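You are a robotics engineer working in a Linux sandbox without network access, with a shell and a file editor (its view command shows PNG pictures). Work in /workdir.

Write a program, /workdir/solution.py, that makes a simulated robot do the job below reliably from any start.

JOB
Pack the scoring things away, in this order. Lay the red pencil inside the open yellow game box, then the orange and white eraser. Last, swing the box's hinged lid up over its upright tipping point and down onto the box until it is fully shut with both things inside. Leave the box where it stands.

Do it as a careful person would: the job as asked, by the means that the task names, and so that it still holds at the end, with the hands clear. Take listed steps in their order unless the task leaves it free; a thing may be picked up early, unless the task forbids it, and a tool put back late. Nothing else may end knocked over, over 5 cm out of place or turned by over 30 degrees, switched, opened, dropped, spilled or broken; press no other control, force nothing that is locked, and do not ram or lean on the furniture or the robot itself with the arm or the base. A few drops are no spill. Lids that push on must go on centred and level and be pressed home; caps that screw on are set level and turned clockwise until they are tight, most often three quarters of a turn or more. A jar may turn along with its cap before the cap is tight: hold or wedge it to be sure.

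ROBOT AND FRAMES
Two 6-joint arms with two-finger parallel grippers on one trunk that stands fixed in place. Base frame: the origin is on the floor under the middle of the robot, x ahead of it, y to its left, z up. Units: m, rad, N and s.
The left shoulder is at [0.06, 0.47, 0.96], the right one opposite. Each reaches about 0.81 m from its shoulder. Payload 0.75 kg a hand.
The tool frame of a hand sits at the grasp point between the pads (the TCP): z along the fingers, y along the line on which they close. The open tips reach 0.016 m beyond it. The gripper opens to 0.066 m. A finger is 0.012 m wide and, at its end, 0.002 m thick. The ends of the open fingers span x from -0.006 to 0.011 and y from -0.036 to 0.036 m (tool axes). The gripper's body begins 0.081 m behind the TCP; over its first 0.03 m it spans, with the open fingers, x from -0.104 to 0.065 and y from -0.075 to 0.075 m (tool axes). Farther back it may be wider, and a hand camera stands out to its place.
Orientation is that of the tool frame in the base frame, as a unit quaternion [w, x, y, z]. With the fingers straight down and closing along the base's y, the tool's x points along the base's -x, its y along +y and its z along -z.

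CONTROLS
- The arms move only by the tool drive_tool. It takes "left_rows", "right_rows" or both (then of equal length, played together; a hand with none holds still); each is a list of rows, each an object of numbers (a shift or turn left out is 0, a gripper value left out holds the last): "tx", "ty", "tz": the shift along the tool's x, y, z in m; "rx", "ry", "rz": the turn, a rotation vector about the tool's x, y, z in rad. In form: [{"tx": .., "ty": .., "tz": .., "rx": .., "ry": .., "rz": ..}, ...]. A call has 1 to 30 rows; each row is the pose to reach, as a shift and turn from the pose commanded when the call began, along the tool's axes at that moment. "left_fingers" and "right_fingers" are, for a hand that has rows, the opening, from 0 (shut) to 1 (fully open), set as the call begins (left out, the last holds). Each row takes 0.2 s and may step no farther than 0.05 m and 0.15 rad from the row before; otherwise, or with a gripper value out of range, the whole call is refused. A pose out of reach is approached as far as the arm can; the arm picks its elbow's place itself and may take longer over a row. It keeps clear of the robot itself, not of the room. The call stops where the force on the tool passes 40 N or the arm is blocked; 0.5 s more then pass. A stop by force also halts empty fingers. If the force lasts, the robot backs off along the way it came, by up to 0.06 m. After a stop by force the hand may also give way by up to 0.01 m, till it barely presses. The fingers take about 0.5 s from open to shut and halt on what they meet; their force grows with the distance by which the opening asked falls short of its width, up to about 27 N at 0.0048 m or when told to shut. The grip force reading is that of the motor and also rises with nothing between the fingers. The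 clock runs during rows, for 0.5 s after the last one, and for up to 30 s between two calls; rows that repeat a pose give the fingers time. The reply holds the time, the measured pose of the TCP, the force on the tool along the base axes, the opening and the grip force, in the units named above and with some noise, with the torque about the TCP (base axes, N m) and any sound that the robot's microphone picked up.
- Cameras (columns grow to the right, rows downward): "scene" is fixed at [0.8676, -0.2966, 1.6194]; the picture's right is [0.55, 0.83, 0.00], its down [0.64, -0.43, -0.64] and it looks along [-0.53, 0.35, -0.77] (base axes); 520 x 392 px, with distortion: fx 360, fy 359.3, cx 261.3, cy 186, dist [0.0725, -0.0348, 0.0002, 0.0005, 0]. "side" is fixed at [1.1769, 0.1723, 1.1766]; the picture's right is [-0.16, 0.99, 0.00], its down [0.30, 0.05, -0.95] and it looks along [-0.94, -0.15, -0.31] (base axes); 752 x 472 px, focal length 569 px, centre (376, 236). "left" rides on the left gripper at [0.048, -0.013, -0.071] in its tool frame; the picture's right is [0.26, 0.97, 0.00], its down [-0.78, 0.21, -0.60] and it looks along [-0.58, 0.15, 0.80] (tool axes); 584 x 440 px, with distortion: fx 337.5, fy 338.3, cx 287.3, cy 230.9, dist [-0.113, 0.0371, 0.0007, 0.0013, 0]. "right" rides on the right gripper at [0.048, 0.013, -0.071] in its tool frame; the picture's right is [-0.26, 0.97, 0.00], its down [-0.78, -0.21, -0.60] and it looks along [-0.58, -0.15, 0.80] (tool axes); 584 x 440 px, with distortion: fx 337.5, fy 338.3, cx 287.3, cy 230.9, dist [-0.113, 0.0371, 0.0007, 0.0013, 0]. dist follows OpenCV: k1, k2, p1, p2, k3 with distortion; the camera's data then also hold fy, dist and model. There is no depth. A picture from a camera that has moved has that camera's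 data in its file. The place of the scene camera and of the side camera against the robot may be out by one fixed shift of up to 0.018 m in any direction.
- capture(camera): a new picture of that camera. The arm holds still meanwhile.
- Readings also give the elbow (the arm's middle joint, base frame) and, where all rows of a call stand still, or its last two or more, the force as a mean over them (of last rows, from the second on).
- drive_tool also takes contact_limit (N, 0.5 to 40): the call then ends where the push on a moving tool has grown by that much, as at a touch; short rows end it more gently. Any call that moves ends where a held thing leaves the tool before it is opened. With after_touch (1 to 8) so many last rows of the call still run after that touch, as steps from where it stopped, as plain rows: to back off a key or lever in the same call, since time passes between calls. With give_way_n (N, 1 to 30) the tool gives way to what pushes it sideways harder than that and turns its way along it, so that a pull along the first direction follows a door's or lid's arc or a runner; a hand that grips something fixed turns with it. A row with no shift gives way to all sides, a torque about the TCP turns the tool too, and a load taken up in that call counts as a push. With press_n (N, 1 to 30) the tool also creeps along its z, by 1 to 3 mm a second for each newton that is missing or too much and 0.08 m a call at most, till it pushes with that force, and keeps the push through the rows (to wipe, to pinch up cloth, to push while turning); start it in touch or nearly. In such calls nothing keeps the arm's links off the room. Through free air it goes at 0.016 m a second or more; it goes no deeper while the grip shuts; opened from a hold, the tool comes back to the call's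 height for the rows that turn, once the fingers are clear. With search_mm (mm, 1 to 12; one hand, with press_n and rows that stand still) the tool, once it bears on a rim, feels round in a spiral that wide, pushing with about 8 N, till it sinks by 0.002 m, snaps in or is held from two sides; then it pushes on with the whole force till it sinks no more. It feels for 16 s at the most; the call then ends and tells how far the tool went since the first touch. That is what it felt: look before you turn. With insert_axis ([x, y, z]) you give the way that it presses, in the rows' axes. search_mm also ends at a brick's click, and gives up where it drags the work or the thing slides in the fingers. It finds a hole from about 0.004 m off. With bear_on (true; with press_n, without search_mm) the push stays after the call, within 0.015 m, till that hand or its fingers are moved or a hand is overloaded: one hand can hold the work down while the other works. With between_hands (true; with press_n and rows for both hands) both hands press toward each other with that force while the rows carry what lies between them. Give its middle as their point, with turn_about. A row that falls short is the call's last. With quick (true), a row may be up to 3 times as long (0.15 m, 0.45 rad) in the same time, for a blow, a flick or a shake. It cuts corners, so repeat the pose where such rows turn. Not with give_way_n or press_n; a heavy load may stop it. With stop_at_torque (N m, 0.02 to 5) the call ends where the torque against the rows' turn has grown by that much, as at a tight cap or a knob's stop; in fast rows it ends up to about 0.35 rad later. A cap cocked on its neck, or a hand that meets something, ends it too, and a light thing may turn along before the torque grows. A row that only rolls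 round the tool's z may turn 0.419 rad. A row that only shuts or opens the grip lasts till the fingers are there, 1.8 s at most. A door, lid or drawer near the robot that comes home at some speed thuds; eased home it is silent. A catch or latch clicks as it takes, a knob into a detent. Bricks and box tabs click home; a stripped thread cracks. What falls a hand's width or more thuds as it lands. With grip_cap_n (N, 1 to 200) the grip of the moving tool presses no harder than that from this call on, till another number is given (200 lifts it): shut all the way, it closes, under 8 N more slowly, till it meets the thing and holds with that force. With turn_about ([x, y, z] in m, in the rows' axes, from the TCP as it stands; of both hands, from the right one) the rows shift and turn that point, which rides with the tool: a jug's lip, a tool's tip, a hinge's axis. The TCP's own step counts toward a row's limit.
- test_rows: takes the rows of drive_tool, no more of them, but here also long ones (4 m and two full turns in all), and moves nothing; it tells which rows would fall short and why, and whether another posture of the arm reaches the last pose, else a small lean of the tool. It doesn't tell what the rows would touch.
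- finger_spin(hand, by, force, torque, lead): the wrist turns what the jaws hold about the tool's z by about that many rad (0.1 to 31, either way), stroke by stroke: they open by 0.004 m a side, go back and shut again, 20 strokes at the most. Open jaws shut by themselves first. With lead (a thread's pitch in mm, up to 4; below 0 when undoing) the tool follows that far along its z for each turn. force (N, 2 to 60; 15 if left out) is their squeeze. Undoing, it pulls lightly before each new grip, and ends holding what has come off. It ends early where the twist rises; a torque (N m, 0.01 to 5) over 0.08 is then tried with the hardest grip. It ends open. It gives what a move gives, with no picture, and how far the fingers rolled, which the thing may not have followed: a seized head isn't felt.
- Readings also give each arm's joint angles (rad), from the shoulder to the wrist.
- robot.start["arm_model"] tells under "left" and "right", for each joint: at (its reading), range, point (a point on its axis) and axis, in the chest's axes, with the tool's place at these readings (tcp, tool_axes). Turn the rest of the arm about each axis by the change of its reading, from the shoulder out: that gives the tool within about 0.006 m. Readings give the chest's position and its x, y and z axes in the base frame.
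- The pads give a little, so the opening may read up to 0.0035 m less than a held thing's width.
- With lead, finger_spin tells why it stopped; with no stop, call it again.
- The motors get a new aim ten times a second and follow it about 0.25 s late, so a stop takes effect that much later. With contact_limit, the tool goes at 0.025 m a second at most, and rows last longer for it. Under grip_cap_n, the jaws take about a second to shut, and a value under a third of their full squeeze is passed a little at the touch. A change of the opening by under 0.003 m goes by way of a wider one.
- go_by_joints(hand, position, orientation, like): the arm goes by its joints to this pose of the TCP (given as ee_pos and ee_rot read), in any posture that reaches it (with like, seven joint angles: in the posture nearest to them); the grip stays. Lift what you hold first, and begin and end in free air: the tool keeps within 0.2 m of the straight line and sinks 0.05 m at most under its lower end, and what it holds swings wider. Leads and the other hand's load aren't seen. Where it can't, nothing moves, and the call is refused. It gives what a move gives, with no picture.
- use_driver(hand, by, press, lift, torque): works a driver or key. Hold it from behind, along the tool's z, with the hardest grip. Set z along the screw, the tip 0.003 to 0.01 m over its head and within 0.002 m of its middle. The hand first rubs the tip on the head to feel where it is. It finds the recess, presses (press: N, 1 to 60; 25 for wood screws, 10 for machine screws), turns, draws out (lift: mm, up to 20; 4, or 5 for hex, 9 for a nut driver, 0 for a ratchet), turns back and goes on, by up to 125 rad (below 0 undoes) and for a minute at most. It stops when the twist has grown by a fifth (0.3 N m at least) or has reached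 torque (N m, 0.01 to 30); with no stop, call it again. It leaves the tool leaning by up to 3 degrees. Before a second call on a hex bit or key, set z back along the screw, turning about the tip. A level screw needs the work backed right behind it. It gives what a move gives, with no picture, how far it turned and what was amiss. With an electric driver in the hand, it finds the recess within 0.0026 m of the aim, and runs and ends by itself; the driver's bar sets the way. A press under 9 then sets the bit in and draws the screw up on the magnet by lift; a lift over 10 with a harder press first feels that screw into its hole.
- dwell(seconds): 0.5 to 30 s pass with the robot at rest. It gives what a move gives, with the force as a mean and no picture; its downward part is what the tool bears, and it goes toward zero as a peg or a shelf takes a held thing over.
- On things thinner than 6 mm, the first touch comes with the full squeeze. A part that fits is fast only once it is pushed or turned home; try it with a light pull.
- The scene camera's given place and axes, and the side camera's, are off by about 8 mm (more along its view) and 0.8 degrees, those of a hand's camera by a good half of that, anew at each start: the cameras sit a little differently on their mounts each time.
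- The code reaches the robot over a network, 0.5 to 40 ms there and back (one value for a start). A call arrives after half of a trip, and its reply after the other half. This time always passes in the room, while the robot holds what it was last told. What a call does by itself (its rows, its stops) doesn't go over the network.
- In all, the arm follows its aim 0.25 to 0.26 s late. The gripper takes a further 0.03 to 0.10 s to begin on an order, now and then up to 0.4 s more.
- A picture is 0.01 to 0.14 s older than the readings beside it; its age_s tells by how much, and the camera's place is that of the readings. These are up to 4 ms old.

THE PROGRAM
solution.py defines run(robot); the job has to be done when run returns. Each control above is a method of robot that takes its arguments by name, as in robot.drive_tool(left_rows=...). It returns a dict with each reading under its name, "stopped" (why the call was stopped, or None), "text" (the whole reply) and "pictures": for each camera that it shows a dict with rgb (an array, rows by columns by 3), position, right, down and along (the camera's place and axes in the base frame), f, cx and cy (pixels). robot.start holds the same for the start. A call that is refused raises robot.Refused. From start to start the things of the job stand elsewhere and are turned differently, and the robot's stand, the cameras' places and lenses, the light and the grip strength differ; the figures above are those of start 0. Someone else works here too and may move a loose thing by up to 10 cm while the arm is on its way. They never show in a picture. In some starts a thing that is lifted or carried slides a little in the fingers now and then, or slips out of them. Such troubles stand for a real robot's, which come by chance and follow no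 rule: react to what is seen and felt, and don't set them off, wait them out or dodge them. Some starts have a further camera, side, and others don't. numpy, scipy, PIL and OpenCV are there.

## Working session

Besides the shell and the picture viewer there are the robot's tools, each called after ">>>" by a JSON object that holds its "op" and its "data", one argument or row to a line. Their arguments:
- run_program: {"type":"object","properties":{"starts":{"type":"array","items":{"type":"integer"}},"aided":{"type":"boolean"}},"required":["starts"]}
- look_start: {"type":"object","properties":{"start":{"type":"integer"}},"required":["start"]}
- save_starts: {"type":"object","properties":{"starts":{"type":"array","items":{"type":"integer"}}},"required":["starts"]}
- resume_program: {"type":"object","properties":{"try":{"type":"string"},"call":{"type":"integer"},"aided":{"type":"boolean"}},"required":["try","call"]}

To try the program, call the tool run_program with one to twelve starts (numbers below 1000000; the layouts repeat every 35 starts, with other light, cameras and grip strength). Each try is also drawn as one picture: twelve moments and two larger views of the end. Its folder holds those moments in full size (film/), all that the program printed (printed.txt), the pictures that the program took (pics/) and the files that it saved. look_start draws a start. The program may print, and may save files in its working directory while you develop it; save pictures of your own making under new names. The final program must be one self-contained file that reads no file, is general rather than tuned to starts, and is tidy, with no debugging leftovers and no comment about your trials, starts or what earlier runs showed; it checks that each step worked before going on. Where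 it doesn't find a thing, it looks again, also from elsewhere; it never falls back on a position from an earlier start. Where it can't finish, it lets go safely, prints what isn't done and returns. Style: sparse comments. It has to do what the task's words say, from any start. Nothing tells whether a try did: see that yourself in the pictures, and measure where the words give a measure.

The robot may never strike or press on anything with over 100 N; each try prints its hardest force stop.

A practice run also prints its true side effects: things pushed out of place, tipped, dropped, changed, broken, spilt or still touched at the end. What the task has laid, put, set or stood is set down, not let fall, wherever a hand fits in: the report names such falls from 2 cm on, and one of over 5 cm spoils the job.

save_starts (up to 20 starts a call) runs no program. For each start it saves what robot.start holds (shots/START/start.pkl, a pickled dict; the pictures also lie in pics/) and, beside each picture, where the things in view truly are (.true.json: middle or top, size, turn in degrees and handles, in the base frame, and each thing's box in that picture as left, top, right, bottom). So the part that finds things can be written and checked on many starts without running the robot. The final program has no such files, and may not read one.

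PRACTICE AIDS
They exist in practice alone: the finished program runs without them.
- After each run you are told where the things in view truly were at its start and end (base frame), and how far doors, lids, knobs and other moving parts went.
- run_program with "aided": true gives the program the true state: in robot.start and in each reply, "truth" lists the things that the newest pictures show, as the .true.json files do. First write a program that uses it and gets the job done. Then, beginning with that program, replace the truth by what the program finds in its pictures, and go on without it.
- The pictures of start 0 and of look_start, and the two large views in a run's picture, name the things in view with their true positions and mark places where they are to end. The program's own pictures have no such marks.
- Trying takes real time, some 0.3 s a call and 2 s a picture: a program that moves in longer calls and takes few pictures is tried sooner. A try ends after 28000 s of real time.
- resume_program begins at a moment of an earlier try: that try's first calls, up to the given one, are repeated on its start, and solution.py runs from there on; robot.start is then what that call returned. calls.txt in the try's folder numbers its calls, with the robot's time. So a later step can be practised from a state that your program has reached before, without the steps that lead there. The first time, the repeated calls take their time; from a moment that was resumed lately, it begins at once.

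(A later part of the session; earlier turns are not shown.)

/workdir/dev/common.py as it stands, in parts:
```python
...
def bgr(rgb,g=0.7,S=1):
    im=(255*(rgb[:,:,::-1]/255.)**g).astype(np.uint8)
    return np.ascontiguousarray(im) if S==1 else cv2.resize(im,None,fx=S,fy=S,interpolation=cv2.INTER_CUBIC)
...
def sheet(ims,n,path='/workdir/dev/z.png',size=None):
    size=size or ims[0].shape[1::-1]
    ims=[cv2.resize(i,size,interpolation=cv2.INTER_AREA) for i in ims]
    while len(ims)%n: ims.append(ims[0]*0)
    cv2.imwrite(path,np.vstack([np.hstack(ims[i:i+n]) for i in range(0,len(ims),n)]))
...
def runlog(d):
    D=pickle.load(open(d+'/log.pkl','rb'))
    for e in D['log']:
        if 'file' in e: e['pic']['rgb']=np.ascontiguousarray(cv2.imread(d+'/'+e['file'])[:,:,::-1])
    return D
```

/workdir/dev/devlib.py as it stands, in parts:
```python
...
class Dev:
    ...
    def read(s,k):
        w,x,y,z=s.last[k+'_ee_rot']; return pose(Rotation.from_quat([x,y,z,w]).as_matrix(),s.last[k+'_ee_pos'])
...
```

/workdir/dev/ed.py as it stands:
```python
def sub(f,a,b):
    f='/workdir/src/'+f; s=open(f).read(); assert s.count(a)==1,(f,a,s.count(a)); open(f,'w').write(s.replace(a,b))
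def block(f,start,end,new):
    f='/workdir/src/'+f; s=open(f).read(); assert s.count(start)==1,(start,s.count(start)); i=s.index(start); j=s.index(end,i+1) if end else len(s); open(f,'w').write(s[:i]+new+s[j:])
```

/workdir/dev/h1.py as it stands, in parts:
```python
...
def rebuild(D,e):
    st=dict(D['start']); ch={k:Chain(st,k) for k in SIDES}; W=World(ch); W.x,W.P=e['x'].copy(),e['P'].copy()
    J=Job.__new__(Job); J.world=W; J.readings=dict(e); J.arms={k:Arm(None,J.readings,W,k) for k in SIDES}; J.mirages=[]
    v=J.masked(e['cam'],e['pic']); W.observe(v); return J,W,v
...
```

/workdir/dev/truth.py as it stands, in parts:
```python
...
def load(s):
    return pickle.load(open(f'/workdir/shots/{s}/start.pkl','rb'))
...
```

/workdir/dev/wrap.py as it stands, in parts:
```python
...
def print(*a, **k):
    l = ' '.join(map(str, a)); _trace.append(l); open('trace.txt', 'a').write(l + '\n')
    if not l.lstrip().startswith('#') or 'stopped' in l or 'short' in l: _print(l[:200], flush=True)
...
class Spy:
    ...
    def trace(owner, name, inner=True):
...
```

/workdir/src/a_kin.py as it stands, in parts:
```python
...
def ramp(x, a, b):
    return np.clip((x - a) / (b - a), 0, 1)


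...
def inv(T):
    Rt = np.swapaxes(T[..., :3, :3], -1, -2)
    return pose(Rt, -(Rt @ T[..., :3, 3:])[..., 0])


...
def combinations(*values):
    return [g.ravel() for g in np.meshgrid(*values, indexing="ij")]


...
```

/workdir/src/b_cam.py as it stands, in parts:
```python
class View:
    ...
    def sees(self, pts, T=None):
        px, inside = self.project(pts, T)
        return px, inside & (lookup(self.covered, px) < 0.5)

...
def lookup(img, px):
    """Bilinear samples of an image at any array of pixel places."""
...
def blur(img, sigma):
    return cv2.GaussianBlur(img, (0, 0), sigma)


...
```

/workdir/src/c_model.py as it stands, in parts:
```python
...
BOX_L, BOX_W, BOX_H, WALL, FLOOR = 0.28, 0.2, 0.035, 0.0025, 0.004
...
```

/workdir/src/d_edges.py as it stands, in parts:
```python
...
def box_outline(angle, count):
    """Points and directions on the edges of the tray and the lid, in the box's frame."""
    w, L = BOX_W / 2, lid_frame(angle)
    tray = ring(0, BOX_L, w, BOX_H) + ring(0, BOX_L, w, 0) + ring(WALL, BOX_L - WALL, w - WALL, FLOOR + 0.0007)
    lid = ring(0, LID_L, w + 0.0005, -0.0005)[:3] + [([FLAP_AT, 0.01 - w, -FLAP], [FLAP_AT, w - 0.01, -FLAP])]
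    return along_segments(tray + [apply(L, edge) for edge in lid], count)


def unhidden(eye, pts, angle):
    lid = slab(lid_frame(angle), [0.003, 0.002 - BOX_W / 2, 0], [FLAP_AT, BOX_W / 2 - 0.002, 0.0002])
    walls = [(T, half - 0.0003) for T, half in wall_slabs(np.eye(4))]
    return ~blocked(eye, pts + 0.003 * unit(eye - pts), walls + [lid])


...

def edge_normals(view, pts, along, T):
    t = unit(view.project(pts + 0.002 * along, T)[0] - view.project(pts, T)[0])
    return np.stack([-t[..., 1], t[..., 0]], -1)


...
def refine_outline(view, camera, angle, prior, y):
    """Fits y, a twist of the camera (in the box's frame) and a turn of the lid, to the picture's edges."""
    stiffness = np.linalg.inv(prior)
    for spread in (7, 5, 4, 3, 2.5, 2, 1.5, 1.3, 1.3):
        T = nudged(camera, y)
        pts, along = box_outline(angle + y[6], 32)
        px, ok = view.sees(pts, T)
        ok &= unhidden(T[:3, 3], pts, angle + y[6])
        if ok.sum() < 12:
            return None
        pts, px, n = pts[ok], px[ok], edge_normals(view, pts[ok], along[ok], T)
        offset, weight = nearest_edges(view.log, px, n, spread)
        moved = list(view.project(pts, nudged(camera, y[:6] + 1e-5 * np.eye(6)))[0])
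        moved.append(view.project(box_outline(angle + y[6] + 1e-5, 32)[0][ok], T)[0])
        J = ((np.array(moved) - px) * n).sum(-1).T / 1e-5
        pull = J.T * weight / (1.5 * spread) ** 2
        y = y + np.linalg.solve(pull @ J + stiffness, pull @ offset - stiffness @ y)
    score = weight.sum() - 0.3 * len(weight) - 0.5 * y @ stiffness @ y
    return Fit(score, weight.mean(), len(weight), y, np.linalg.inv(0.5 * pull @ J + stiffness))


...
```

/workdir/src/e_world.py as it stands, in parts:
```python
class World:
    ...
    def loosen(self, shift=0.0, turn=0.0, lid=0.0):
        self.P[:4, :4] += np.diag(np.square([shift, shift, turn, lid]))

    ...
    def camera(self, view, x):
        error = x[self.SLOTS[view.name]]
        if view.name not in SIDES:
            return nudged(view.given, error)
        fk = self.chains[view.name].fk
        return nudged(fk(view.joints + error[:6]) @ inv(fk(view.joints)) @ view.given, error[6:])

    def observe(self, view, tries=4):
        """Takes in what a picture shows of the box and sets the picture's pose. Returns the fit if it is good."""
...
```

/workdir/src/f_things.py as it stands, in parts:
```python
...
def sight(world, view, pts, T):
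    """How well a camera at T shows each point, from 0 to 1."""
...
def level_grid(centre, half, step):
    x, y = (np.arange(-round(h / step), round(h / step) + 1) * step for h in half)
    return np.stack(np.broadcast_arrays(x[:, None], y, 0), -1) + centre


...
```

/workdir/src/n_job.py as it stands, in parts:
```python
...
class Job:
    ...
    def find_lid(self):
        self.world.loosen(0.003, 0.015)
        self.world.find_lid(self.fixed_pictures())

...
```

View /tmp/a.png

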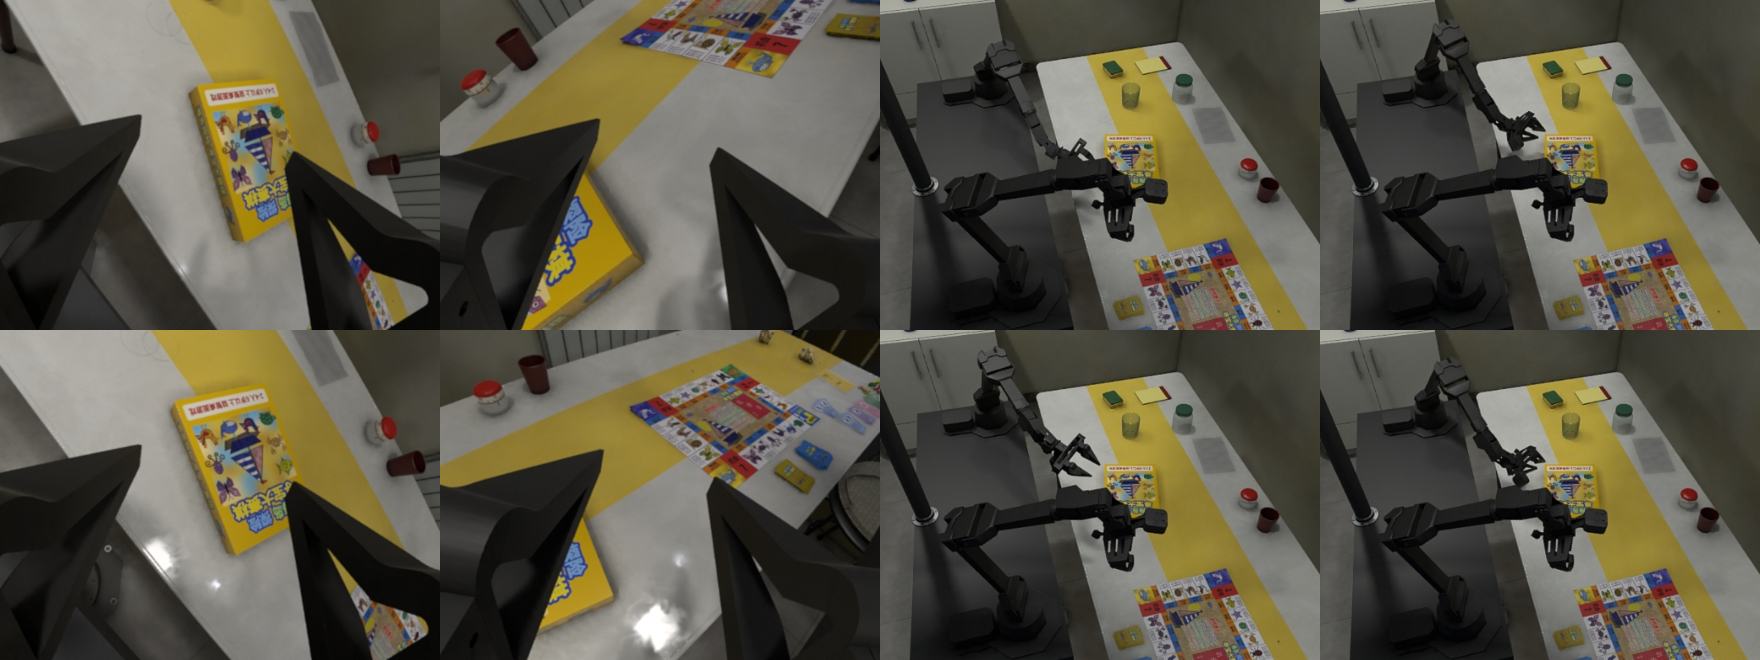

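```bash
cd /workdir; export OMP_NUM_THREADS=1; cat > dev/h12.py <<'E'
exec(open('/workdir/dev/h1.py').read().split("def hovers")[0])
def yel(view):
    r, g, b = np.moveaxis(blur(view.rgb.astype(np.float32), 1.0), -1, 0) + 4
    return ramp(1 - b / g, 0.15, 0.35) * ramp(g / r, 0.5, 0.6) * ramp(g / r, 1.15, 1.05) * ramp(r, 25, 45)
F=level_grid(np.array([BOX_L/2,0,FLOOR]),(0.12,0.08),0.01).reshape(-1,3)
def cue(W,v,angle):
    T=inv(W.box)@v.T; px,ok=v.sees(F,T); ok&=unhidden(T[:3,3],F,angle)
    if ok.sum()<40: return None
    r,g,b=lookup(v.log,px)[ok].T
    return 1-lookup(yel(v),px)[ok].mean(), ((b>g+0.1)|(g>r+0.1)).mean(), np.mean(np.abs(r-g-np.median(r-g))>0.08), np.mean(np.abs(g-b-np.median(g-b))>0.25)
A=[]
for d in sorted(glob.glob('runs/01[456]_start*'))[int(sys.argv[1])::2]:
    D=runlog(d); L=D['log']; shut=min([int(m[1]) for m in re.finditer(r'#(\d+) \S+ heard: click',open(d+'/trace.txt').read())]+[9999])
    for i,e in enumerate(L):
        if i<2 or (e['n']<shut and i%2): continue
        if e['n']>shut: e['x'][3]=0
        elif 'find_lid' in e['tag']: continue
        J,W,v=rebuild(D,e); c=cue(W,v,W.lid if e['n']<shut else 1.9)
        if c: A.append((d[5:]+'/'+e['file'],e['cam'],e['n']>shut,c))
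pickle.dump(A,open('/tmp/h12_%s.pkl'%sys.argv[1],'wb'))
E
(timeout 570 python3 dev/h12.py 0 & timeout 570 python3 dev/h12.py 1; wait); python3 - <<'E'
import pickle,numpy as np
A=pickle.load(open('/tmp/h12_0.pkl','rb'))+pickle.load(open('/tmp/h12_1.pkl','rb'))
for cams in(('scene',),('side',),('left','right')):
  for s in(False,True):
    c=np.array([a[3] for a in A if a[1] in cams and a[2]==s]); print(cams,'shut' if s else 'open',len(c),np.percentile(c,[0,5,50,95,100],axis=0).round(2).T.tolist() if len(c) else '')
E
```

```text
('scene',) open 74 [[0.0, 0.0, 0.0, 0.03, 0.11], [0.0, 0.0, 0.0, 0.0, 0.0], [0.0, 0.0, 0.01, 0.07, 0.18], [0.0, 0.0, 0.04, 0.18, 0.24]]
('scene',) shut 43 [[0.19, 0.38, 0.55, 0.63, 0.72], [0.05, 0.08, 0.27, 0.35, 0.39], [0.21, 0.29, 0.46, 0.54, 0.58], [0.2, 0.29, 0.52, 0.61, 0.63]]
('side',) open 44 [[0.0, 0.0, 0.02, 0.08, 0.09], [0.0, 0.0, 0.0, 0.0, 0.0], [0.0, 0.0, 0.05, 0.11, 0.13], [0.01, 0.02, 0.08, 0.27, 0.51]]
('side',) shut 21 [[0.01, 0.01, 0.56, 0.73, 0.74], [0.0, 0.0, 0.29, 0.39, 0.4], [0.17, 0.23, 0.45, 0.58, 0.62], [0.41, 0.41, 0.54, 0.63, 0.68]]
('left', 'right') open 178 [[0.0, 0.0, 0.01, 0.11, 0.2], [0.0, 0.0, 0.0, 0.0, 0.01], [0.0, 0.0, 0.04, 0.15, 0.27], [0.0, 0.0, 0.05, 0.23, 0.31]]
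('left', 'right') shut 45 [[0.28, 0.31, 0.6, 0.7, 0.81], [0.18, 0.21, 0.27, 0.34, 0.36], [0.32, 0.34, 0.43, 0.54, 0.55], [0.3, 0.36, 0.48, 0.62, 0.66]]
```

```bash
cd /workdir; export OMP_NUM_THREADS=1; python3 - <<'E'
exec(open('dev/ed.py').read())
sub('d_edges.py','''def edge_normals(''','''def shows_print(view, camera, angle):
    """Whether blues and greens lie where the tray's plain floor should be in sight."""
    x, y = combinations(np.linspace(0.02, 0.26, 25), np.linspace(-0.08, 0.08, 17))
    pts = np.c_[x, y, 0 * x + FLOOR]
    px, ok = view.sees(pts, camera)
    r, g, b = lookup(view.log, px)[ok & unhidden(camera[:3, 3], pts, angle)].T
    return ((b > g + 0.1) | (g > r + 0.1)).sum() > 5 + 0.06 * len(r)


def edge_normals(''')
sub('d_edges.py','''    score = weight.sum() - 0.3 * len(weight)''','''    if angle > 0.5 and shows_print(view, T, angle + y[6]):
        return None
    score = weight.sum() - 0.3 * len(weight)''')
E
cat > dev/h13.py <<'E'
exec(open('/workdir/dev/h1.py').read().split("def hovers")[0])
D=runlog('runs/016_start125')
for i in(27,28,31,32,35,36,39,43):
    e=D['log'][i]; e['x'][3]=0; J,W,v=rebuild(D,e); W.loosen(0.003,0.015); print(i,e['cam'],W.find_lid([v]),np.degrees(W.lid).round(1),W.observe(v) and W.observe(v)[:3])
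E
python3 dev/h13.py; grep -h "find_lid" runs/01[456]*/trace.txt | awk '{print $(NF>0?0:0)}' | grep -o "> [A-Za-z]*  box.*lid [-0-9.]*" | awk '{print $2, int($NF+0.5)}' | sort | uniq -c | sort -k3n | paste -s
```

```text
27 scene True 101.4 (np.float64(167.91812924950528), np.float64(0.7708648161375796), 357)
28 left True -3.2 (np.float64(92.60054280063483), np.float64(0.7613838517277514), 201)
31 scene True 101.2 (np.float64(78.69075588407516), np.float64(0.6956182984290891), 199)
32 left True -2.1 (np.float64(101.23185630916913), np.float64(0.7762193209206185), 213)
35 scene True 101.3 (np.float64(76.2502700965678), np.float64(0.6891667560814297), 196)
36 left True -0.4 (np.float64(75.49258908272331), np.float64(0.6495764870472813), 216)
39 scene True -1.3 (np.float64(73.15503890894185), np.float64(0.7800368578655451), 153)
43 scene True 101.1 (np.float64(77.53734993570274), np.float64(0.6917192606466597), 198)
      1 True -11	      1 True -9	      1 True -5	     20 True 0	      7 True 1	      2 True 2	      1 True 3	      1 True 15	      1 True 25	      3 True 99	      4 True 100	      5 True 101	      2 True 102	      1 True 120	      1 True 127	      4 True 149	      5 True 150
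```

```bash
cd /workdir; export OMP_NUM_THREADS=1; grep "find_lid" runs/01[456]*/trace.txt | grep -E "lid (-[0-9][0-9]?\.|1[0-9]\.|2[0-9]\.)" | grep -v "lid -0\." | cut -c1-140; cat > dev/h14.py <<'E'
exec(open('/workdir/dev/h1.py').read().split("def hovers")[0])
D=runlog('runs/016_start125'); ims=[]
for i in(27,31):
  for a in(0,1.77):
    e=D['log'][i]; e['x'][3]=a; J,W,v=rebuild(D,e); W.loosen(0.003,0.015,0.07); f=W.observe(v); print(i,a,f and f[:3],np.degrees(W.lid))
    pts,_=box_outline(W.lid,32); T=inv(W.box)@v.T; px,ok=v.sees(pts,T); ok&=unhidden(T[:3,3],pts,W.lid); im=bgr(v.rgb,S=4)
    for p in px[ok]: cv2.circle(im,tuple(((p+0.5)*4).astype(int)),1,(255,0,255),-1)
    c=(px.mean(0)*4).astype(int); ims.append(im[480:1000,900:1420])
sheet(ims,4,'/tmp/a.png')
E
python3 dev/h14.py
```

```text
runs/014_start31/trace.txt:#117 t224 find_lid [[scene]] -> True  box 0.369 0.050 284.0 lid 24.9 c015 g[[0.63, 0.35], [0.52, -0.54]]
runs/015_start61/trace.txt:#111 t195 find_lid [[scene]] -> True  box 0.348 0.060 320.2 lid -1.0 c013 g[[0.62, 0.35]]
runs/015_start82/trace.txt:#111 t195 find_lid [[scene]] -> True  box 0.524 -0.025 147.4 lid -11.5 c015 g[[0.62, 0.44]]
runs/015_start83/trace.txt:#184 t347 find_lid [[scene, side]] -> True  box 0.396 -0.172 59.3 lid -9.5 c031 g[[0.83, 0.08]]
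runs/015_start86/trace.txt:#99 t195 find_lid [[scene]] -> True  box 0.385 0.106 290.1 lid -1.2 c013 g[[0.68, 0.21]]
runs/016_start76/trace.txt:#114 t191 find_lid [[scene, side]] -> True  box 0.357 -0.172 6.0 lid -5.5 c019 g[[0.73, 0.15]]
runs/016_start78/trace.txt:#118 t205 find_lid [[scene, side]] -> True  box 0.359 -0.084 350.4 lid 15.2 c021 g[[0.72, 0.14]]
runs/016_start79/trace.txt:#112 t200 find_lid [[scene, side]] -> True  box 0.327 -0.078 1.6 lid -1.0 c019 g[[0.68, 0.31]]
27 0 (np.float64(136.9475431369862), np.float64(0.8366620101972249), 256) 0.5183670512395395
27 1.77 (np.float64(167.4613334025173), np.float64(0.7702635070533894), 357) 101.46025770445927
31 0 (np.float64(59.70273724732578), np.float64(0.7007697680155476), 150) -1.4587666470365188
31 1.77 (np.float64(78.38709348665328), np.float64(0.6942103213627885), 199) 101.18424553661792
```

View /tmp/a.png

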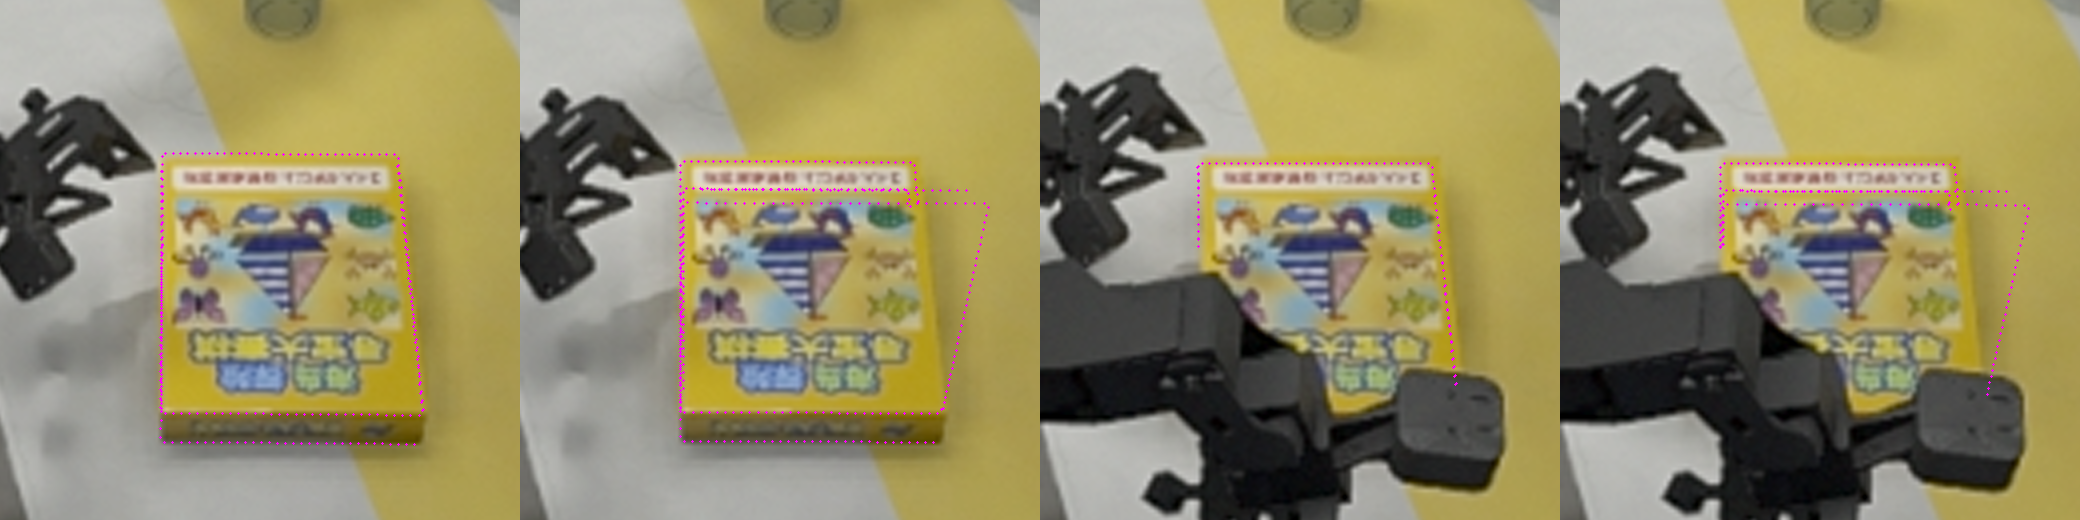

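```bash
cd /workdir; ls; wc -l src/*.py; cat dev/build.sh; cat src/d_edges.py
```

```text
cache
dev
old
pics
runs
shots
solution.py
src
start0
  154 src/a_kin.py
   67 src/b_cam.py
   85 src/c_model.py
  158 src/d_edges.py
  103 src/e_world.py
  163 src/f_things.py
  362 src/g_plan.py
  114 src/m_arm.py
  418 src/n_job.py
 1624 total
#!/bin/bash
cd /workdir; if [ "$1" = final ]; then cat src/*.py > solution.py; else cat src/*.py dev/wrap.py > solution.py; fi; python3 -c "import ast;ast.parse(open('solution.py').read())"; wc -l solution.py


Fit = namedtuple("Fit", "score match count change spread")


def blocked(eye, pts, solids):
    """Whether the line of sight to each point passes through one of the solids."""
    out = np.zeros(np.broadcast_shapes(np.shape(eye), pts.shape)[:-1], bool)
    for T, half in solids:
        o = (eye - T[:3, 3]) @ T[:3, :3]
        d = (pts - T[:3, 3]) @ T[:3, :3] - o
        d = np.where(np.abs(d) < 1e-9, 1e-9, d)
        a, b = (-half - o) / d, (half - o) / d
        enter, leave = np.minimum(a, b).max(-1), np.maximum(a, b).min(-1)
        out |= (enter < leave) & (enter < 1) & (leave > 0)
    return out


def along_segments(segments, count):
    a, b = np.array(segments, float).transpose(1, 0, 2)
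    s = (np.arange(count) + 0.5) / count
    return (a[:, None] + s[:, None] * (b - a)[:, None]).reshape(-1, 3), np.repeat(unit(b - a), count, 0)


def ring(x0, x1, w, z):
    c = [[x0, -w, z], [x1, -w, z], [x1, w, z], [x0, w, z]]
    return [(c[i], c[(i + 1) % 4]) for i in range(4)]


def box_outline(angle, count):
    """Points and directions on the edges of the tray and the lid, in the box's frame."""
    w, L = BOX_W / 2, lid_frame(angle)
    tray = ring(0, BOX_L, w, BOX_H) + ring(0, BOX_L, w, 0) + ring(WALL, BOX_L - WALL, w - WALL, FLOOR + 0.0007)
    lid = ring(0, LID_L, w + 0.0005, -0.0005)[:3] + [([FLAP_AT, 0.01 - w, -FLAP], [FLAP_AT, w - 0.01, -FLAP])]
    return along_segments(tray + [apply(L, edge) for edge in lid], count)


def unhidden(eye, pts, angle):
    lid = slab(lid_frame(angle), [0.003, 0.002 - BOX_W / 2, 0], [FLAP_AT, BOX_W / 2 - 0.002, 0.0002])
    walls = [(T, half - 0.0003) for T, half in wall_slabs(np.eye(4))]
    return ~blocked(eye, pts + 0.003 * unit(eye - pts), walls + [lid])


def edge_field(view, weight=1.0):
    """Directions of a picture's edges, as doubled angles of near unit length."""
    gx, gy = cv2.Sobel(view.log, -1, 1, 0, scale=0.125), cv2.Sobel(view.log, -1, 0, 1, scale=0.125)
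    xx, yy, xy = (gx * gx).sum(-1), (gy * gy).sum(-1), (gx * gy).sum(-1)
    scale = weight * (1 - view.covered) / (xx + yy + 0.04 ** 2)
    return (np.stack([xx - yy, 2 * xy], -1) * scale[..., None]).astype(np.float32)


def near_yellow(view):
    r, g, b = np.moveaxis(blur(view.rgb.astype(np.float32), 1.0), -1, 0) + 4
    yellow = ramp(1 - b / g, 0.15, 0.35) * ramp(g / r, 0.5, 0.6) * ramp(g / r, 1.15, 1.05) * ramp(r, 25, 45)
    return cv2.dilate(yellow, np.ones((5, 5)))


def shows_print(view, camera, angle):
    """Whether blues and greens lie where the tray's plain floor should be in sight."""
    x, y = combinations(np.linspace(0.02, 0.26, 25), np.linspace(-0.08, 0.08, 17))
    pts = np.c_[x, y, 0 * x + FLOOR]
    px, ok = view.sees(pts, camera)
    r, g, b = lookup(view.log, px)[ok & unhidden(camera[:3, 3], pts, angle)].T
    return ((b > g + 0.1) | (g > r + 0.1)).sum() > 5 + 0.06 * len(r)


def edge_normals(view, pts, along, T):
    t = unit(view.project(pts + 0.002 * along, T)[0] - view.project(pts, T)[0])
    return np.stack([-t[..., 1], t[..., 0]], -1)


def field_score(view, field, pts, normals, T):
    px, inside = view.project(pts, T)
    f, nx, ny = lookup(field, px), normals[..., 0], normals[..., 1]
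    return ((f[..., 0] * (nx * nx - ny * ny) + f[..., 1] * 2 * nx * ny) * inside).sum(-1)


def nearest_edges(img, px, n, spread, faint=0.02):
    """For each point, the offset along its normal to the likeliest image edge, and its weight."""
    reach = int(np.ceil(2.5 * spread)) + 2
    s = np.arange(-reach, reach + 1)
    t = np.stack([n[:, 1], -n[:, 0]], -1)
    grid = px[:, None, None] + s[:, None, None] * n[:, None, None] + np.arange(-3, 4, 1.5)[:, None] * t[:, None, None]
    profile = lookup(img, grid).mean(2)
    m = np.linalg.norm(profile[:, 2:] - profile[:, :-2], axis=-1) / 2
    a, b, c = m[:, :-2], m[:, 1:-1], m[:, 2:]
    at = s[2:-2] + np.clip((a - c) / np.minimum(2 * (a + c - 2 * b), -1e-9), -0.5, 0.5)
    strength = np.where((b >= a) & (b > c), b * b / (b * b + faint ** 2), 0)
    like = strength * (0.6 + 0.4 * b / (b + 4 * faint)) * np.exp(-0.5 * (at / spread) ** 2)
    k = like.argmax(1)
    i = np.arange(len(k))
    return at[i, k], like[i, k]


def refine_outline(view, camera, angle, prior, y):
    """Fits y, a twist of the camera (in the box's frame) and a turn of the lid, to the picture's edges."""
    stiffness = np.linalg.inv(prior)
    for spread in (7, 5, 4, 3, 2.5, 2, 1.5, 1.3, 1.3):
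        T = nudged(camera, y)
        pts, along = box_outline(angle + y[6], 32)
        px, ok = view.sees(pts, T)
        ok &= unhidden(T[:3, 3], pts, angle + y[6])
        if ok.sum() < 12:
            return None
        pts, px, n = pts[ok], px[ok], edge_normals(view, pts[ok], along[ok], T)
        offset, weight = nearest_edges(view.log, px, n, spread)
        moved = list(view.project(pts, nudged(camera, y[:6] + 1e-5 * np.eye(6)))[0])
        moved.append(view.project(box_outline(angle + y[6] + 1e-5, 32)[0][ok], T)[0])
        J = ((np.array(moved) - px) * n).sum(-1).T / 1e-5
        pull = J.T * weight / (1.5 * spread) ** 2
        y = y + np.linalg.solve(pull @ J + stiffness, pull @ offset - stiffness @ y)
    if angle > 0.5 and shows_print(view, T, angle + y[6]):
        return None
    score = weight.sum() - 0.3 * len(weight) - 0.5 * y @ stiffness @ y
    return Fit(score, weight.mean(), len(weight), y, np.linalg.inv(0.5 * pull @ J + stiffness))


def fit_outline(view, camera, angle, prior, rng, tries=4):
    field = blur(edge_field(view, near_yellow(view)), 3)
    guesses = np.r_[np.zeros((1, 7)), rng.normal(size=(2400, 7)) @ np.linalg.cholesky(prior).T * 1.2]
    guesses[:, 6] = np.round(guesses[:, 6] / 0.03) * 0.03
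    scores = -0.05 * (guesses @ np.linalg.inv(prior) * guesses).sum(1)
    for turn in np.unique(guesses[:, 6]):
        pts, along = box_outline(angle + turn, 10)
        ok = unhidden(camera[:3, 3], pts, angle + turn)
        pick = guesses[:, 6] == turn
        normals = edge_normals(view, pts[ok], along[ok], camera)
        scores[pick] += field_score(view, field, pts[ok], normals, nudged(camera, guesses[pick]))
    marks = apply(inv(nudged(camera, guesses)), box_outline(angle, 1)[0])
    marks = unit(marks) * view.f[0]
    fits = []
    for _ in range(tries):
        i = scores.argmax()
        fits.append(refine_outline(view, camera, angle, prior, guesses[i]))
        scores[np.linalg.norm(marks - marks[i], axis=-1).mean(1) < 6] = -np.inf
    return max(filter(None, fits), default=None, key=lambda fit: fit.score)


def box_candidates(views, angle, count):
    """Likeliest places (x, y, heading) of the box on the whole table, best first."""
    x, y = combinations(np.arange(0.26, 0.76, 0.016), np.arange(-0.4, 0.4, 0.016))
    headings = np.arange(0, 2 * np.pi, np.pi / 36)
    pts, along = box_outline(angle, 6)
    places = np.array([[x - BOX_L / 2 * np.cos(a), y - BOX_L / 2 * np.sin(a), 0 * x + a] for a in headings])
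    places = places.transpose(0, 2, 1)
    scores = np.zeros(places.shape[:2])
    for view in views:
        field = blur(edge_field(view, near_yellow(view)), 2.5)
        for i, place in enumerate(places):
            T = inv(flat(*place.T, TABLE)) @ view.T
            ok = unhidden(T[:, :3, 3].mean(0), pts, angle)
            scores[i] += field_score(view, field, pts[ok], edge_normals(view, pts[ok], along[ok], T), T)
    places, scores, found = places.reshape(-1, 3), scores.ravel(), []
    for _ in range(count):
        found.append(places[scores.argmax()])
        d = places - found[-1]
        scores[(np.hypot(d[:, 0], d[:, 1]) < 0.03) & (np.abs(wrap(d[:, 2])) < 0.2)] = -np.inf
    return found
```

```bash
cd /workdir; cat src/n_job.py
```

```text
Held = namedtuple("Held", "arm kind grip origin")


def attempt(step, *args):
    try:
        step(*args)
    except Setback as trouble:
        print(trouble)


class Job:
    def __init__(self, robot):
        self.robot, self.readings = robot, dict(robot.start)
        self.world = World({side: Chain(robot.start, side) for side in SIDES})
        self.arms = {side: Arm(robot, self.readings, self.world, side) for side in SIDES}
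        self.views = {name: self.masked(name, pic) for name, pic in robot.start["pictures"].items()}
        self.lenses = dict(self.views)
        self.cells = level_grid(np.array([0.5, 0, TABLE + 0.005]), (0.27, 0.54), 0.045).reshape(-1, 3)
        self.last_seen, self.mirages, self.held = {}, [], None

    def masked(self, name, pic):
        view = View(name, pic, self.arms[name].read_joints() if name in SIDES else None)
        for side, arm in self.arms.items():
            (T, elbow, wrist), opening = arm.chain.links(arm.read_joints()), arm.get("opening")
            if side == name:
                view.cover_fingers(inv(T) @ view.given, finger_balls(opening))
            else:
                hand = np.r_[finger_balls(opening), body_balls(side, opening)]
                limbs, thick = limb_balls(arm.chain, elbow, wrist)
                view.cover_balls(np.r_[apply(T, hand[:, :3]), limbs], np.r_[hand[:, 3] + 0.005, thick])
        return view

    def picture(self, name):
        self.views[name] = self.masked(name, self.robot.capture(camera=name)["pictures"][name])
        return self.views[name]

    def fixed_pictures(self):
        return [self.picture(name) for name in self.views if name not in SIDES]

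    def use(self, side):
        for other, arm in self.arms.items():
            if other != side:
                arm.park()
        return self.arms.get(side)

    def box_marks(self):
        return apply(self.world.box, box_outline(self.world.lid, 3)[0] + 0.006 * UP)

    def take_in(self, view):
        fit = self.world.observe(view)
        note_glasses(self.world, view)
        note_clutter(self.world, view)
        return fit

    def survey(self):
        """The fixed cameras' pictures; the box is found anew if they do not show it as it was."""
        views = self.fixed_pictures()
        if not any([self.take_in(view) for view in views]):
            self.world.find_lid(views) or self.world.find_box(views)
        return views

    def box_moved(self):
        before = self.box_marks()
        self.survey()
        return np.linalg.norm(self.box_marks() - before, axis=1).mean() > 0.015

    def hemmed_in(self, text):
        self.world.daring = min(self.world.daring + 1 / 3, 1)
        return Setback(text)

    def look(self, targets, weights, reach, side=None, eyes=()):
        """Takes a hand's picture that shows the targets, and some of the box to tie it to."""
        marks = self.box_marks()
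        targets, weights = np.r_[targets, marks], np.r_[weights / np.sum(weights), np.full(len(marks), 0.4 / len(marks))]
        options = {s: arm.plan.vantage(self.lenses[s], arm.joints(), targets, weights, reach, eyes)
                   for s, arm in self.arms.items() if side in (s, None)}
        side = max(options, key=lambda s: options[s][1] + 0.3 * SIDES[s] * np.average(targets[:, 1], weights=weights))
        if options[side][0] is None:
            raise Setback("there is no place to look from")
        arm = self.use(side)
        arm.go(options[side][0])
        if arm.get("opening") < MAX_GAP - 0.004:
            arm.fingers(MAX_GAP)
        view = self.picture(side)
        self.take_in(view)
        return view

    def look_at(self, kind, thing, eyes):
        ends = apply(thing, [[x * kind.size[0] / 2, 0, 0.008] for x in np.linspace(-1.2, 1.2, 7)])
        a = np.linspace(0, 2 * np.pi, 10, endpoint=False)
        around = thing[:3, 3] + np.c_[0.13 * np.cos(a), 0.13 * np.sin(a), 0 * a + 0.04]
        return self.look(np.r_[ends, around], np.r_[np.full(7, 1.0), np.full(10, 0.2)], (0.22, 0.36), eyes=eyes)

    def find_box(self):
        for arm in self.arms.values():
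            arm.follow(arm.home[None], 0.04)
        if self.world.find_box(self.fixed_pictures()):
            return
        for turn in (0.9, 1.3):
            for side, arm in self.arms.items():
                arm.follow(arm.home[None] - [turn * SIDES[side], 0, 0, 0, 0, 0], 0.04)
                view = self.picture(side)
                arm.follow(arm.home[None], 0.04)
                if self.world.find_box([view] + self.fixed_pictures()):
                    return
        raise Setback("the box is not in sight")

    def doubts(self, kind, thing):
        return sum(k == kind and gap(T, thing)[0] < 0.04 for k, T in self.mirages)

    def believed(self, kind, view):
        """The picture's sightings, less trusted out of reach and where a closer look showed nothing."""
        found = []
        for s in sightings(self.world, view, kind):
            doubt = 0.2 * self.doubts(kind, s.pose)
            far = min(np.linalg.norm(arm.chain.shoulder[:2] - s.pose[:2, 3]) for arm in self.arms.values())
            found.append(s._replace(score=s.score - doubt - ramp(far, 0.72, 0.85) - ramp(s.pose[0, 3], 0.22, 0.18)))
        return sorted((s for s in found if s.score > 0.3), key=lambda s: -s.score)

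    def locate(self, kind):
        """Finds the thing and confirms it from close by; None if it is nowhere in sight."""
        unseen = np.exp(-4 * np.abs(inside_by(self.cells, self.world.box) + 0.08))
        leads = [Sighting(self.last_seen[kind], 0.7, 1)] if kind in self.last_seen else []
        eyes, surveyed = [], False
        for _ in range(9):
            if not leads and not surveyed:
                self.use(None)
                surveyed = True
                for view in self.survey():
                    unseen *= 1 - 0.9 * sight(self.world, view, self.cells, view.T) ** 0.25
                    leads = merged(leads + self.believed(kind, view))
            lead = leads[0] if leads else None
            view = self.look_at(kind, lead.pose, eyes) if lead else self.look(self.cells, unseen ** 2, (0.28, 0.45))
            eyes.append(view.T[:3, 3])
            unseen *= 1 - 0.9 * sight(self.world, view, self.cells, view.T) ** 0.5
            found = self.believed(kind, view)
            for s in found[:1]:
                expected = lead and gap(s.pose, lead.pose)[0] < 0.05
                if s.seen > 0.7 and s.score > (0.35 if expected else 0.65) and gap(s.pose, view.T)[0] < 0.46:
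                    self.last_seen[kind] = s.pose
                    return s.pose
            leads = merged(found + [s._replace(score=min(s.score, 1.2) - 0.45 * (s is lead)) for s in leads])
        return None

    def depth_in_tray(self, kind, thing):
        ends = apply(thing, [[x * (kind.size[0] / 2 - 0.008), 0, 0] for x in (-1, 1)])
        return inside_by(ends, self.world.box).min()

    def other_rest(self):
        return PROPPED if self.world.lid > LEANING else WIDE_OPEN

    def choose(self, kind, thing, swings):
        """The next move's cost, side and grasp; with no grasp, the lid has to be swung to its other rest first."""
        lid, other, effort = self.world.lid, self.other_rest(), 1.8 * (1 + swings)
        ways = [(0, True, lambda arm: arm.plan.transfer(kind, thing, arm.joints(), lid))]
        if self.depth_in_tray(kind, thing) < 0 or lid < LEANING:
            ways += [(effort, False, lambda arm: arm.plan.transfer(kind, thing, arm.joints(), other))]
        if self.depth_in_tray(kind, thing) < 0:
            ways += [(3, True, lambda arm: arm.plan.detour(kind, thing)),
                     (effort + 6, False, lambda arm: (arm.plan.grasps(kind, thing, other) + [Grasp(np.inf)])[0])]
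        best = np.inf, None, None
        for extra, at_once, plan in ways:
            for side, arm in self.arms.items():
                if extra * 1.6 < best[0]:
                    grasp = plan(arm)
                    if grasp.cost + extra < best[0]:
                        best = grasp.cost + extra, side, grasp if at_once else None
        return best

    def pick(self, arm, kind, thing, grasp):
        """Pinches the thing after a last look from just above it, and lifts it."""
        arm.fingers(grasp.opening, 1)
        arm.go(grasp.path[-1])
        view = self.picture(arm.side)
        self.take_in(view)
        near = sightings(self.world, view, kind, thing[:3, 3], (0.17, 0.17))
        if not near:
            self.mirages.append((kind, thing))
            # What farther looks keep showing in one place is worth a pinch.
            if self.doubts(kind, thing) < 2:
                raise Setback(f"the {kind.name} is not under the hand")
        self.last_seen[kind] = near[0].pose if near else thing
        D = inv(thing) @ self.last_seen[kind]
        along, across, turn = D[0, 3], D[1, 3], wrap(2 * np.arctan2(D[1, 0], D[0, 0])) / 2
        if abs(along) > 0.035 or abs(across) > 0.022 or abs(turn) > 0.4:
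            raise Setback(f"the {kind.name} has moved")
        line = thing @ flat(along if kind.orange else 0, across, turn, 0) @ inv(thing) @ arm.chain.fk(grasp.path)
        (path,), (cost,) = arm.plan.rate_lines(line[None], grasp.opening, margin=0.002)
        if cost == np.inf or arm.plan.room(grasp.place.path, kind.size[1], thing_balls(kind, grasp.grip)).spare.min() < -0.008:
            raise self.hemmed_in(f"there is too little room for the {kind.name}")
        arm.follow(path[-1:])
        arm.follow(path[:0:-1], 0.008)
        self.settle(arm, thing[2, 3])
        arm.fingers(0, 4)
        if not kind.held[0] < arm.get("opening") < kind.held[1]:
            self.mirages.append((kind, thing))
            arm.fingers(grasp.opening)
            raise Setback(f"the fingers missed the {kind.name}")
        self.held = Held(arm, kind, grasp.grip, Place(0, path, self.last_seen[kind]))
        arm.follow(path[1:], 0.008)

    def settle(self, arm, floor):
        height = arm.touch_down(floor)
        if abs(height - floor) < 0.007:
            self.world.correct(self.world.tip_slope(arm.side, arm.joints())[2:], np.array([floor - height]), 0.002)
        return height - floor

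    def lay(self, planned):
        """Takes the held thing to the tray, or to the planned spot outside, and sets it down. Returns whether it is the tray."""
        arm, kind, grip, _ = self.held
        if inside_by(planned.spot[:3, 3], self.world.box) < 0:
            self.carry(planned)
            self.set_down(planned)
            return False
        for _ in range(3):
            place = arm.plan.place(kind, grip, arm.joints(), later=ERASER if kind is PENCIL else None)
            if place.cost == np.inf or (self.world.lid < LEANING and arm.route(place.path[-1], thing_balls(kind, grip)).cost > LONG_WAY):
                place = planned
            if place is None:
                break
            self.carry(place)
            if not self.box_moved():
                self.set_down(place)
                return True
            planned = None
        raise Setback("the box has moved")

    def check_hold(self):
        arm, kind, grip, _ = self.held
        if arm.get("opening") < kind.held[0]:
            T, self.held = arm.tool() @ grip, None
            self.last_seen[kind] = flat(*T[:2, 3], np.arctan2(T[1, 0], T[0, 0]), ground(self.world, T[:2, 3]))
            raise Setback(f"the {kind.name} slipped out")

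    def carry(self, place):
        self.check_hold()
        arm, load = self.held.arm, thing_balls(self.held.kind, self.held.grip)
        arm.take(arm.route(place.path[-1], load).path, load)
        self.check_hold()

    def set_down(self, place):
        arm = self.held.arm
        arm.line(shifted(arm.chain.fk(place.path[0]), 0.013 * UP), 0.01)
        self.check_hold()
        self.last_seen[self.held.kind] = place.spot
        self.release(place.spot[2, 3])

    def release(self, floor):
        arm = self.held.arm
        arm.touch_down(floor, relief=20)
        self.check_hold()
        self.held, lift = None, abs(arm.tool()[2, 1]) * RELEASE / 2
        arm.send([shifted(arm.aim, lift * UP)] * 3, arm.get("opening") + RELEASE + 0.002)
        self.rise(arm)

    def rise(self, arm):
        """Lifts the fingers clear of the table, straight up or back along themselves."""
        T, height = arm.tool(), TABLE + HOVER + 0.01 - arm.tip_height()
        if height > 0.005:
            ends = [shifted(T, height * way) for way in (UP, T[:3, 2] / min(T[2, 2], -0.5))]
            spare = arm.plan.room(arm.chain.ik(np.array(ends))[0], arm.get("opening")).spare
            arm.line(ends[int(spare[1] > spare[0] + 0.003 and spare[0] < 0.01)])

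    def put_back(self):
        self.check_hold()
        self.rise(self.held.arm)
        origin = self.held.origin
        self.carry(origin)
        self.set_down(origin)

    def put_down_here(self):
        arm = self.held.arm
        arm.line(shifted(arm.tool(), -0.005 * UP), 0.004)
        self.release(ground(self.world, arm.tool()[:3, 3]))

    def recover(self):
        """Sets down what a hand holds and draws the fingers up."""
        for remedy in (self.put_back, self.put_down_here):
            if self.held:
                attempt(remedy)
        for arm in self.arms.values():
            attempt(self.rise, arm)

    def pack(self, kind):
        """Lays the thing in the tray and sees it lie there. One that fell in, or lies at a wall, is laid anew if it can be."""
        laid, searches, swings = False, 0, 0
        for left in range(16, -1, -1):
            try:
                thing = self.locate(kind)
                if thing is None:
                    searches += 1
                    self.mirages.clear()
                    if searches == 3:
                        break
                    self.swing(self.other_rest())
                    continue
                depth = self.depth_in_tray(kind, thing)
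                settled = (laid and depth > 0.012) or (left < 4 and depth > 0)
                cost, side, grasp = (np.inf, None, None) if settled else self.choose(kind, thing, swings)
                if cost == np.inf and depth > -0.002:
                    self.world.laid[kind] = thing
                    return
                if cost == np.inf:
                    raise self.hemmed_in(f"no hand can get at the {kind.name}")
                if grasp is None:
                    swings += 1
                    self.swing(self.other_rest())
                elif left:
                    self.pick(self.use(side), kind, thing, grasp)
                    laid, swings = False, 0
                    laid = self.lay(grasp.place)
                    self.world.daring = 0.0
            except Setback as trouble:
                print(f"{kind.name}: {trouble}")
                self.recover()
                if self.held:
                    break
        raise Setback(f"the {kind.name} is not in the box")

    def best_swing(self, end):
        plans = {side: arm.plan.swing(min(self.world.lid, WIDE_OPEN), end) for side, arm in self.arms.items()}
        side = min(plans, key=lambda s: plans[s].cost)
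        return side, plans[side]

    def swing(self, end):
        """Leads the lid to an angle (0: down to the rim) with the open fingers astride its side edge."""
        side, plan = self.best_swing(end)
        if plan.cost < np.inf:
            hand = apply(self.world.box @ fork(plan.edge, plan.flip, *plan.steps[[0, -1]].T)[0], [[0, 0, 0], [0, 0, -0.1], [0, 0, -0.2]])
            under = np.c_[hand.reshape(-1, 3)[:, :2], np.full(6, TABLE + 0.05)]
            targets = np.r_[under, self.box_marks()]
            self.look(targets, np.r_[np.full(6, 4), np.ones(len(targets) - 6)], (0.35, 0.5), side)
            side, plan = self.best_swing(end)
        if plan.cost == np.inf:
            raise self.hemmed_in("no hand can lead the lid")
        arm, steps = self.use(side), plan.steps

        def at(step, **options):
            T, opening = fork(plan.edge, plan.flip, *np.transpose(step), **options)
            return arm.chain.ik(self.world.box @ T)[0], np.max(opening)

        arm.fingers(at(steps[0])[1] + 0.012, 1)
        arm.go(at(steps[0], out=np.array(1.0))[0])
        if not self.take_in(self.picture(side)) and self.box_moved():
            raise Setback("the box has moved")
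        steps[0, 0] = self.world.lid
        arm.follow(at(steps[0], out=np.ones(1))[0])
        arm.follow(at(steps[0], out=np.linspace(1, 0, 6))[0], 0.01)
        carry = 1 if not end else -1 if end == PROPPED else 0
        for i in range(0, len(steps) - 1, 3):
            s = np.linspace(i, min(i + 3, len(steps) - 1), 10)
            piece = np.stack([np.interp(s, range(len(steps)), c) for c in steps.T], 1)
            path, opening = at(piece, carry=carry * ramp(s, len(steps) - 3, len(steps) - 1))
            arm.follow(path, 0.016, opening)
            self.world.set_box([3], piece[-1, 0], 0.05)
        if end:
            arm.follow(at(steps[-1:])[0], 0.006, at(steps[-1])[1] + 0.008)
            arm.follow(at(steps[-1], out=np.linspace(0, 1, 6))[0], 0.01)
        else:
            bite = np.r_[np.linspace(BITE, 0, 5), 0, 0]
            last = np.c_[lowest_angle(*steps[-1, 1:], bite), np.tile(steps[-1, 1:], (7, 1))]
            arm.follow(at(last, bite=bite, carry=1, out=np.r_[np.zeros(5), 0.3, 0.6])[0], 0.004)
        self.world.set_box([3], end if end > 1.3 else 0, 0.05)
        self.find_lid()

    def find_lid(self):
        self.world.loosen(0.003, 0.015)
        self.world.find_lid(self.fixed_pictures())

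    def shut(self):
        for _ in range(5):
            try:
                if self.world.lid > 0.25:
                    ends = (0, PROPPED, 0.25, 0.35, 0.5) if self.world.lid > LEANING else (0, 0.25, 0.35, 0.5)
                    self.swing(next((end for end in ends if self.best_swing(end)[1].cost < np.inf), 0))
                elif self.press():
                    return
            except Setback as trouble:
                print(f"lid: {trouble}")
                self.recover()
                self.find_lid()
        raise Setback("the lid is not shut")

    def press(self):
        """Presses the lid home. Returns whether it then looks shut."""
        spots = {side: arm.plan.press(arm.joints()) for side, arm in self.arms.items()}
        side = min(spots, key=lambda s: spots[s].cost)
        if spots[side].cost == np.inf:
            raise Setback("no hand reaches the lid")
        arm, path = self.use(side), spots[side].path
        arm.go(path[-1])
        arm.fingers(0, 1)
        arm.follow(path[::-1], 0.008)
        height = arm.touch_down(TABLE + HINGE_Z, 2) - TABLE - HINGE_Z
        arm.follow(path, 0.015)
        arm.fingers(MAX_GAP, 1)
        self.world.loosen(lid=0.03)
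        self.look(self.box_marks(), np.ones(len(self.box_marks())), (0.3, 0.42), side)
        return height < 0.008 and self.world.lid < 0.03


def run(robot):
    job = Job(robot)
    steps = [("finding the box", job.find_box), ("the pencil", lambda: job.pack(PENCIL)),
             ("the eraser", lambda: job.pack(ERASER)), ("the lid", job.shut)]
    try:
        while steps:
            steps[0][1]()
            steps.pop(0)
    except (Setback, robot.Refused) as trouble:
        print(f"Not done: {', '.join(name for name, _ in steps)} ({trouble}).")
    try:
        job.recover()
        job.use(None)
    except (Setback, robot.Refused) as trouble:
        print(f"The hands are not parked ({trouble}).")
```

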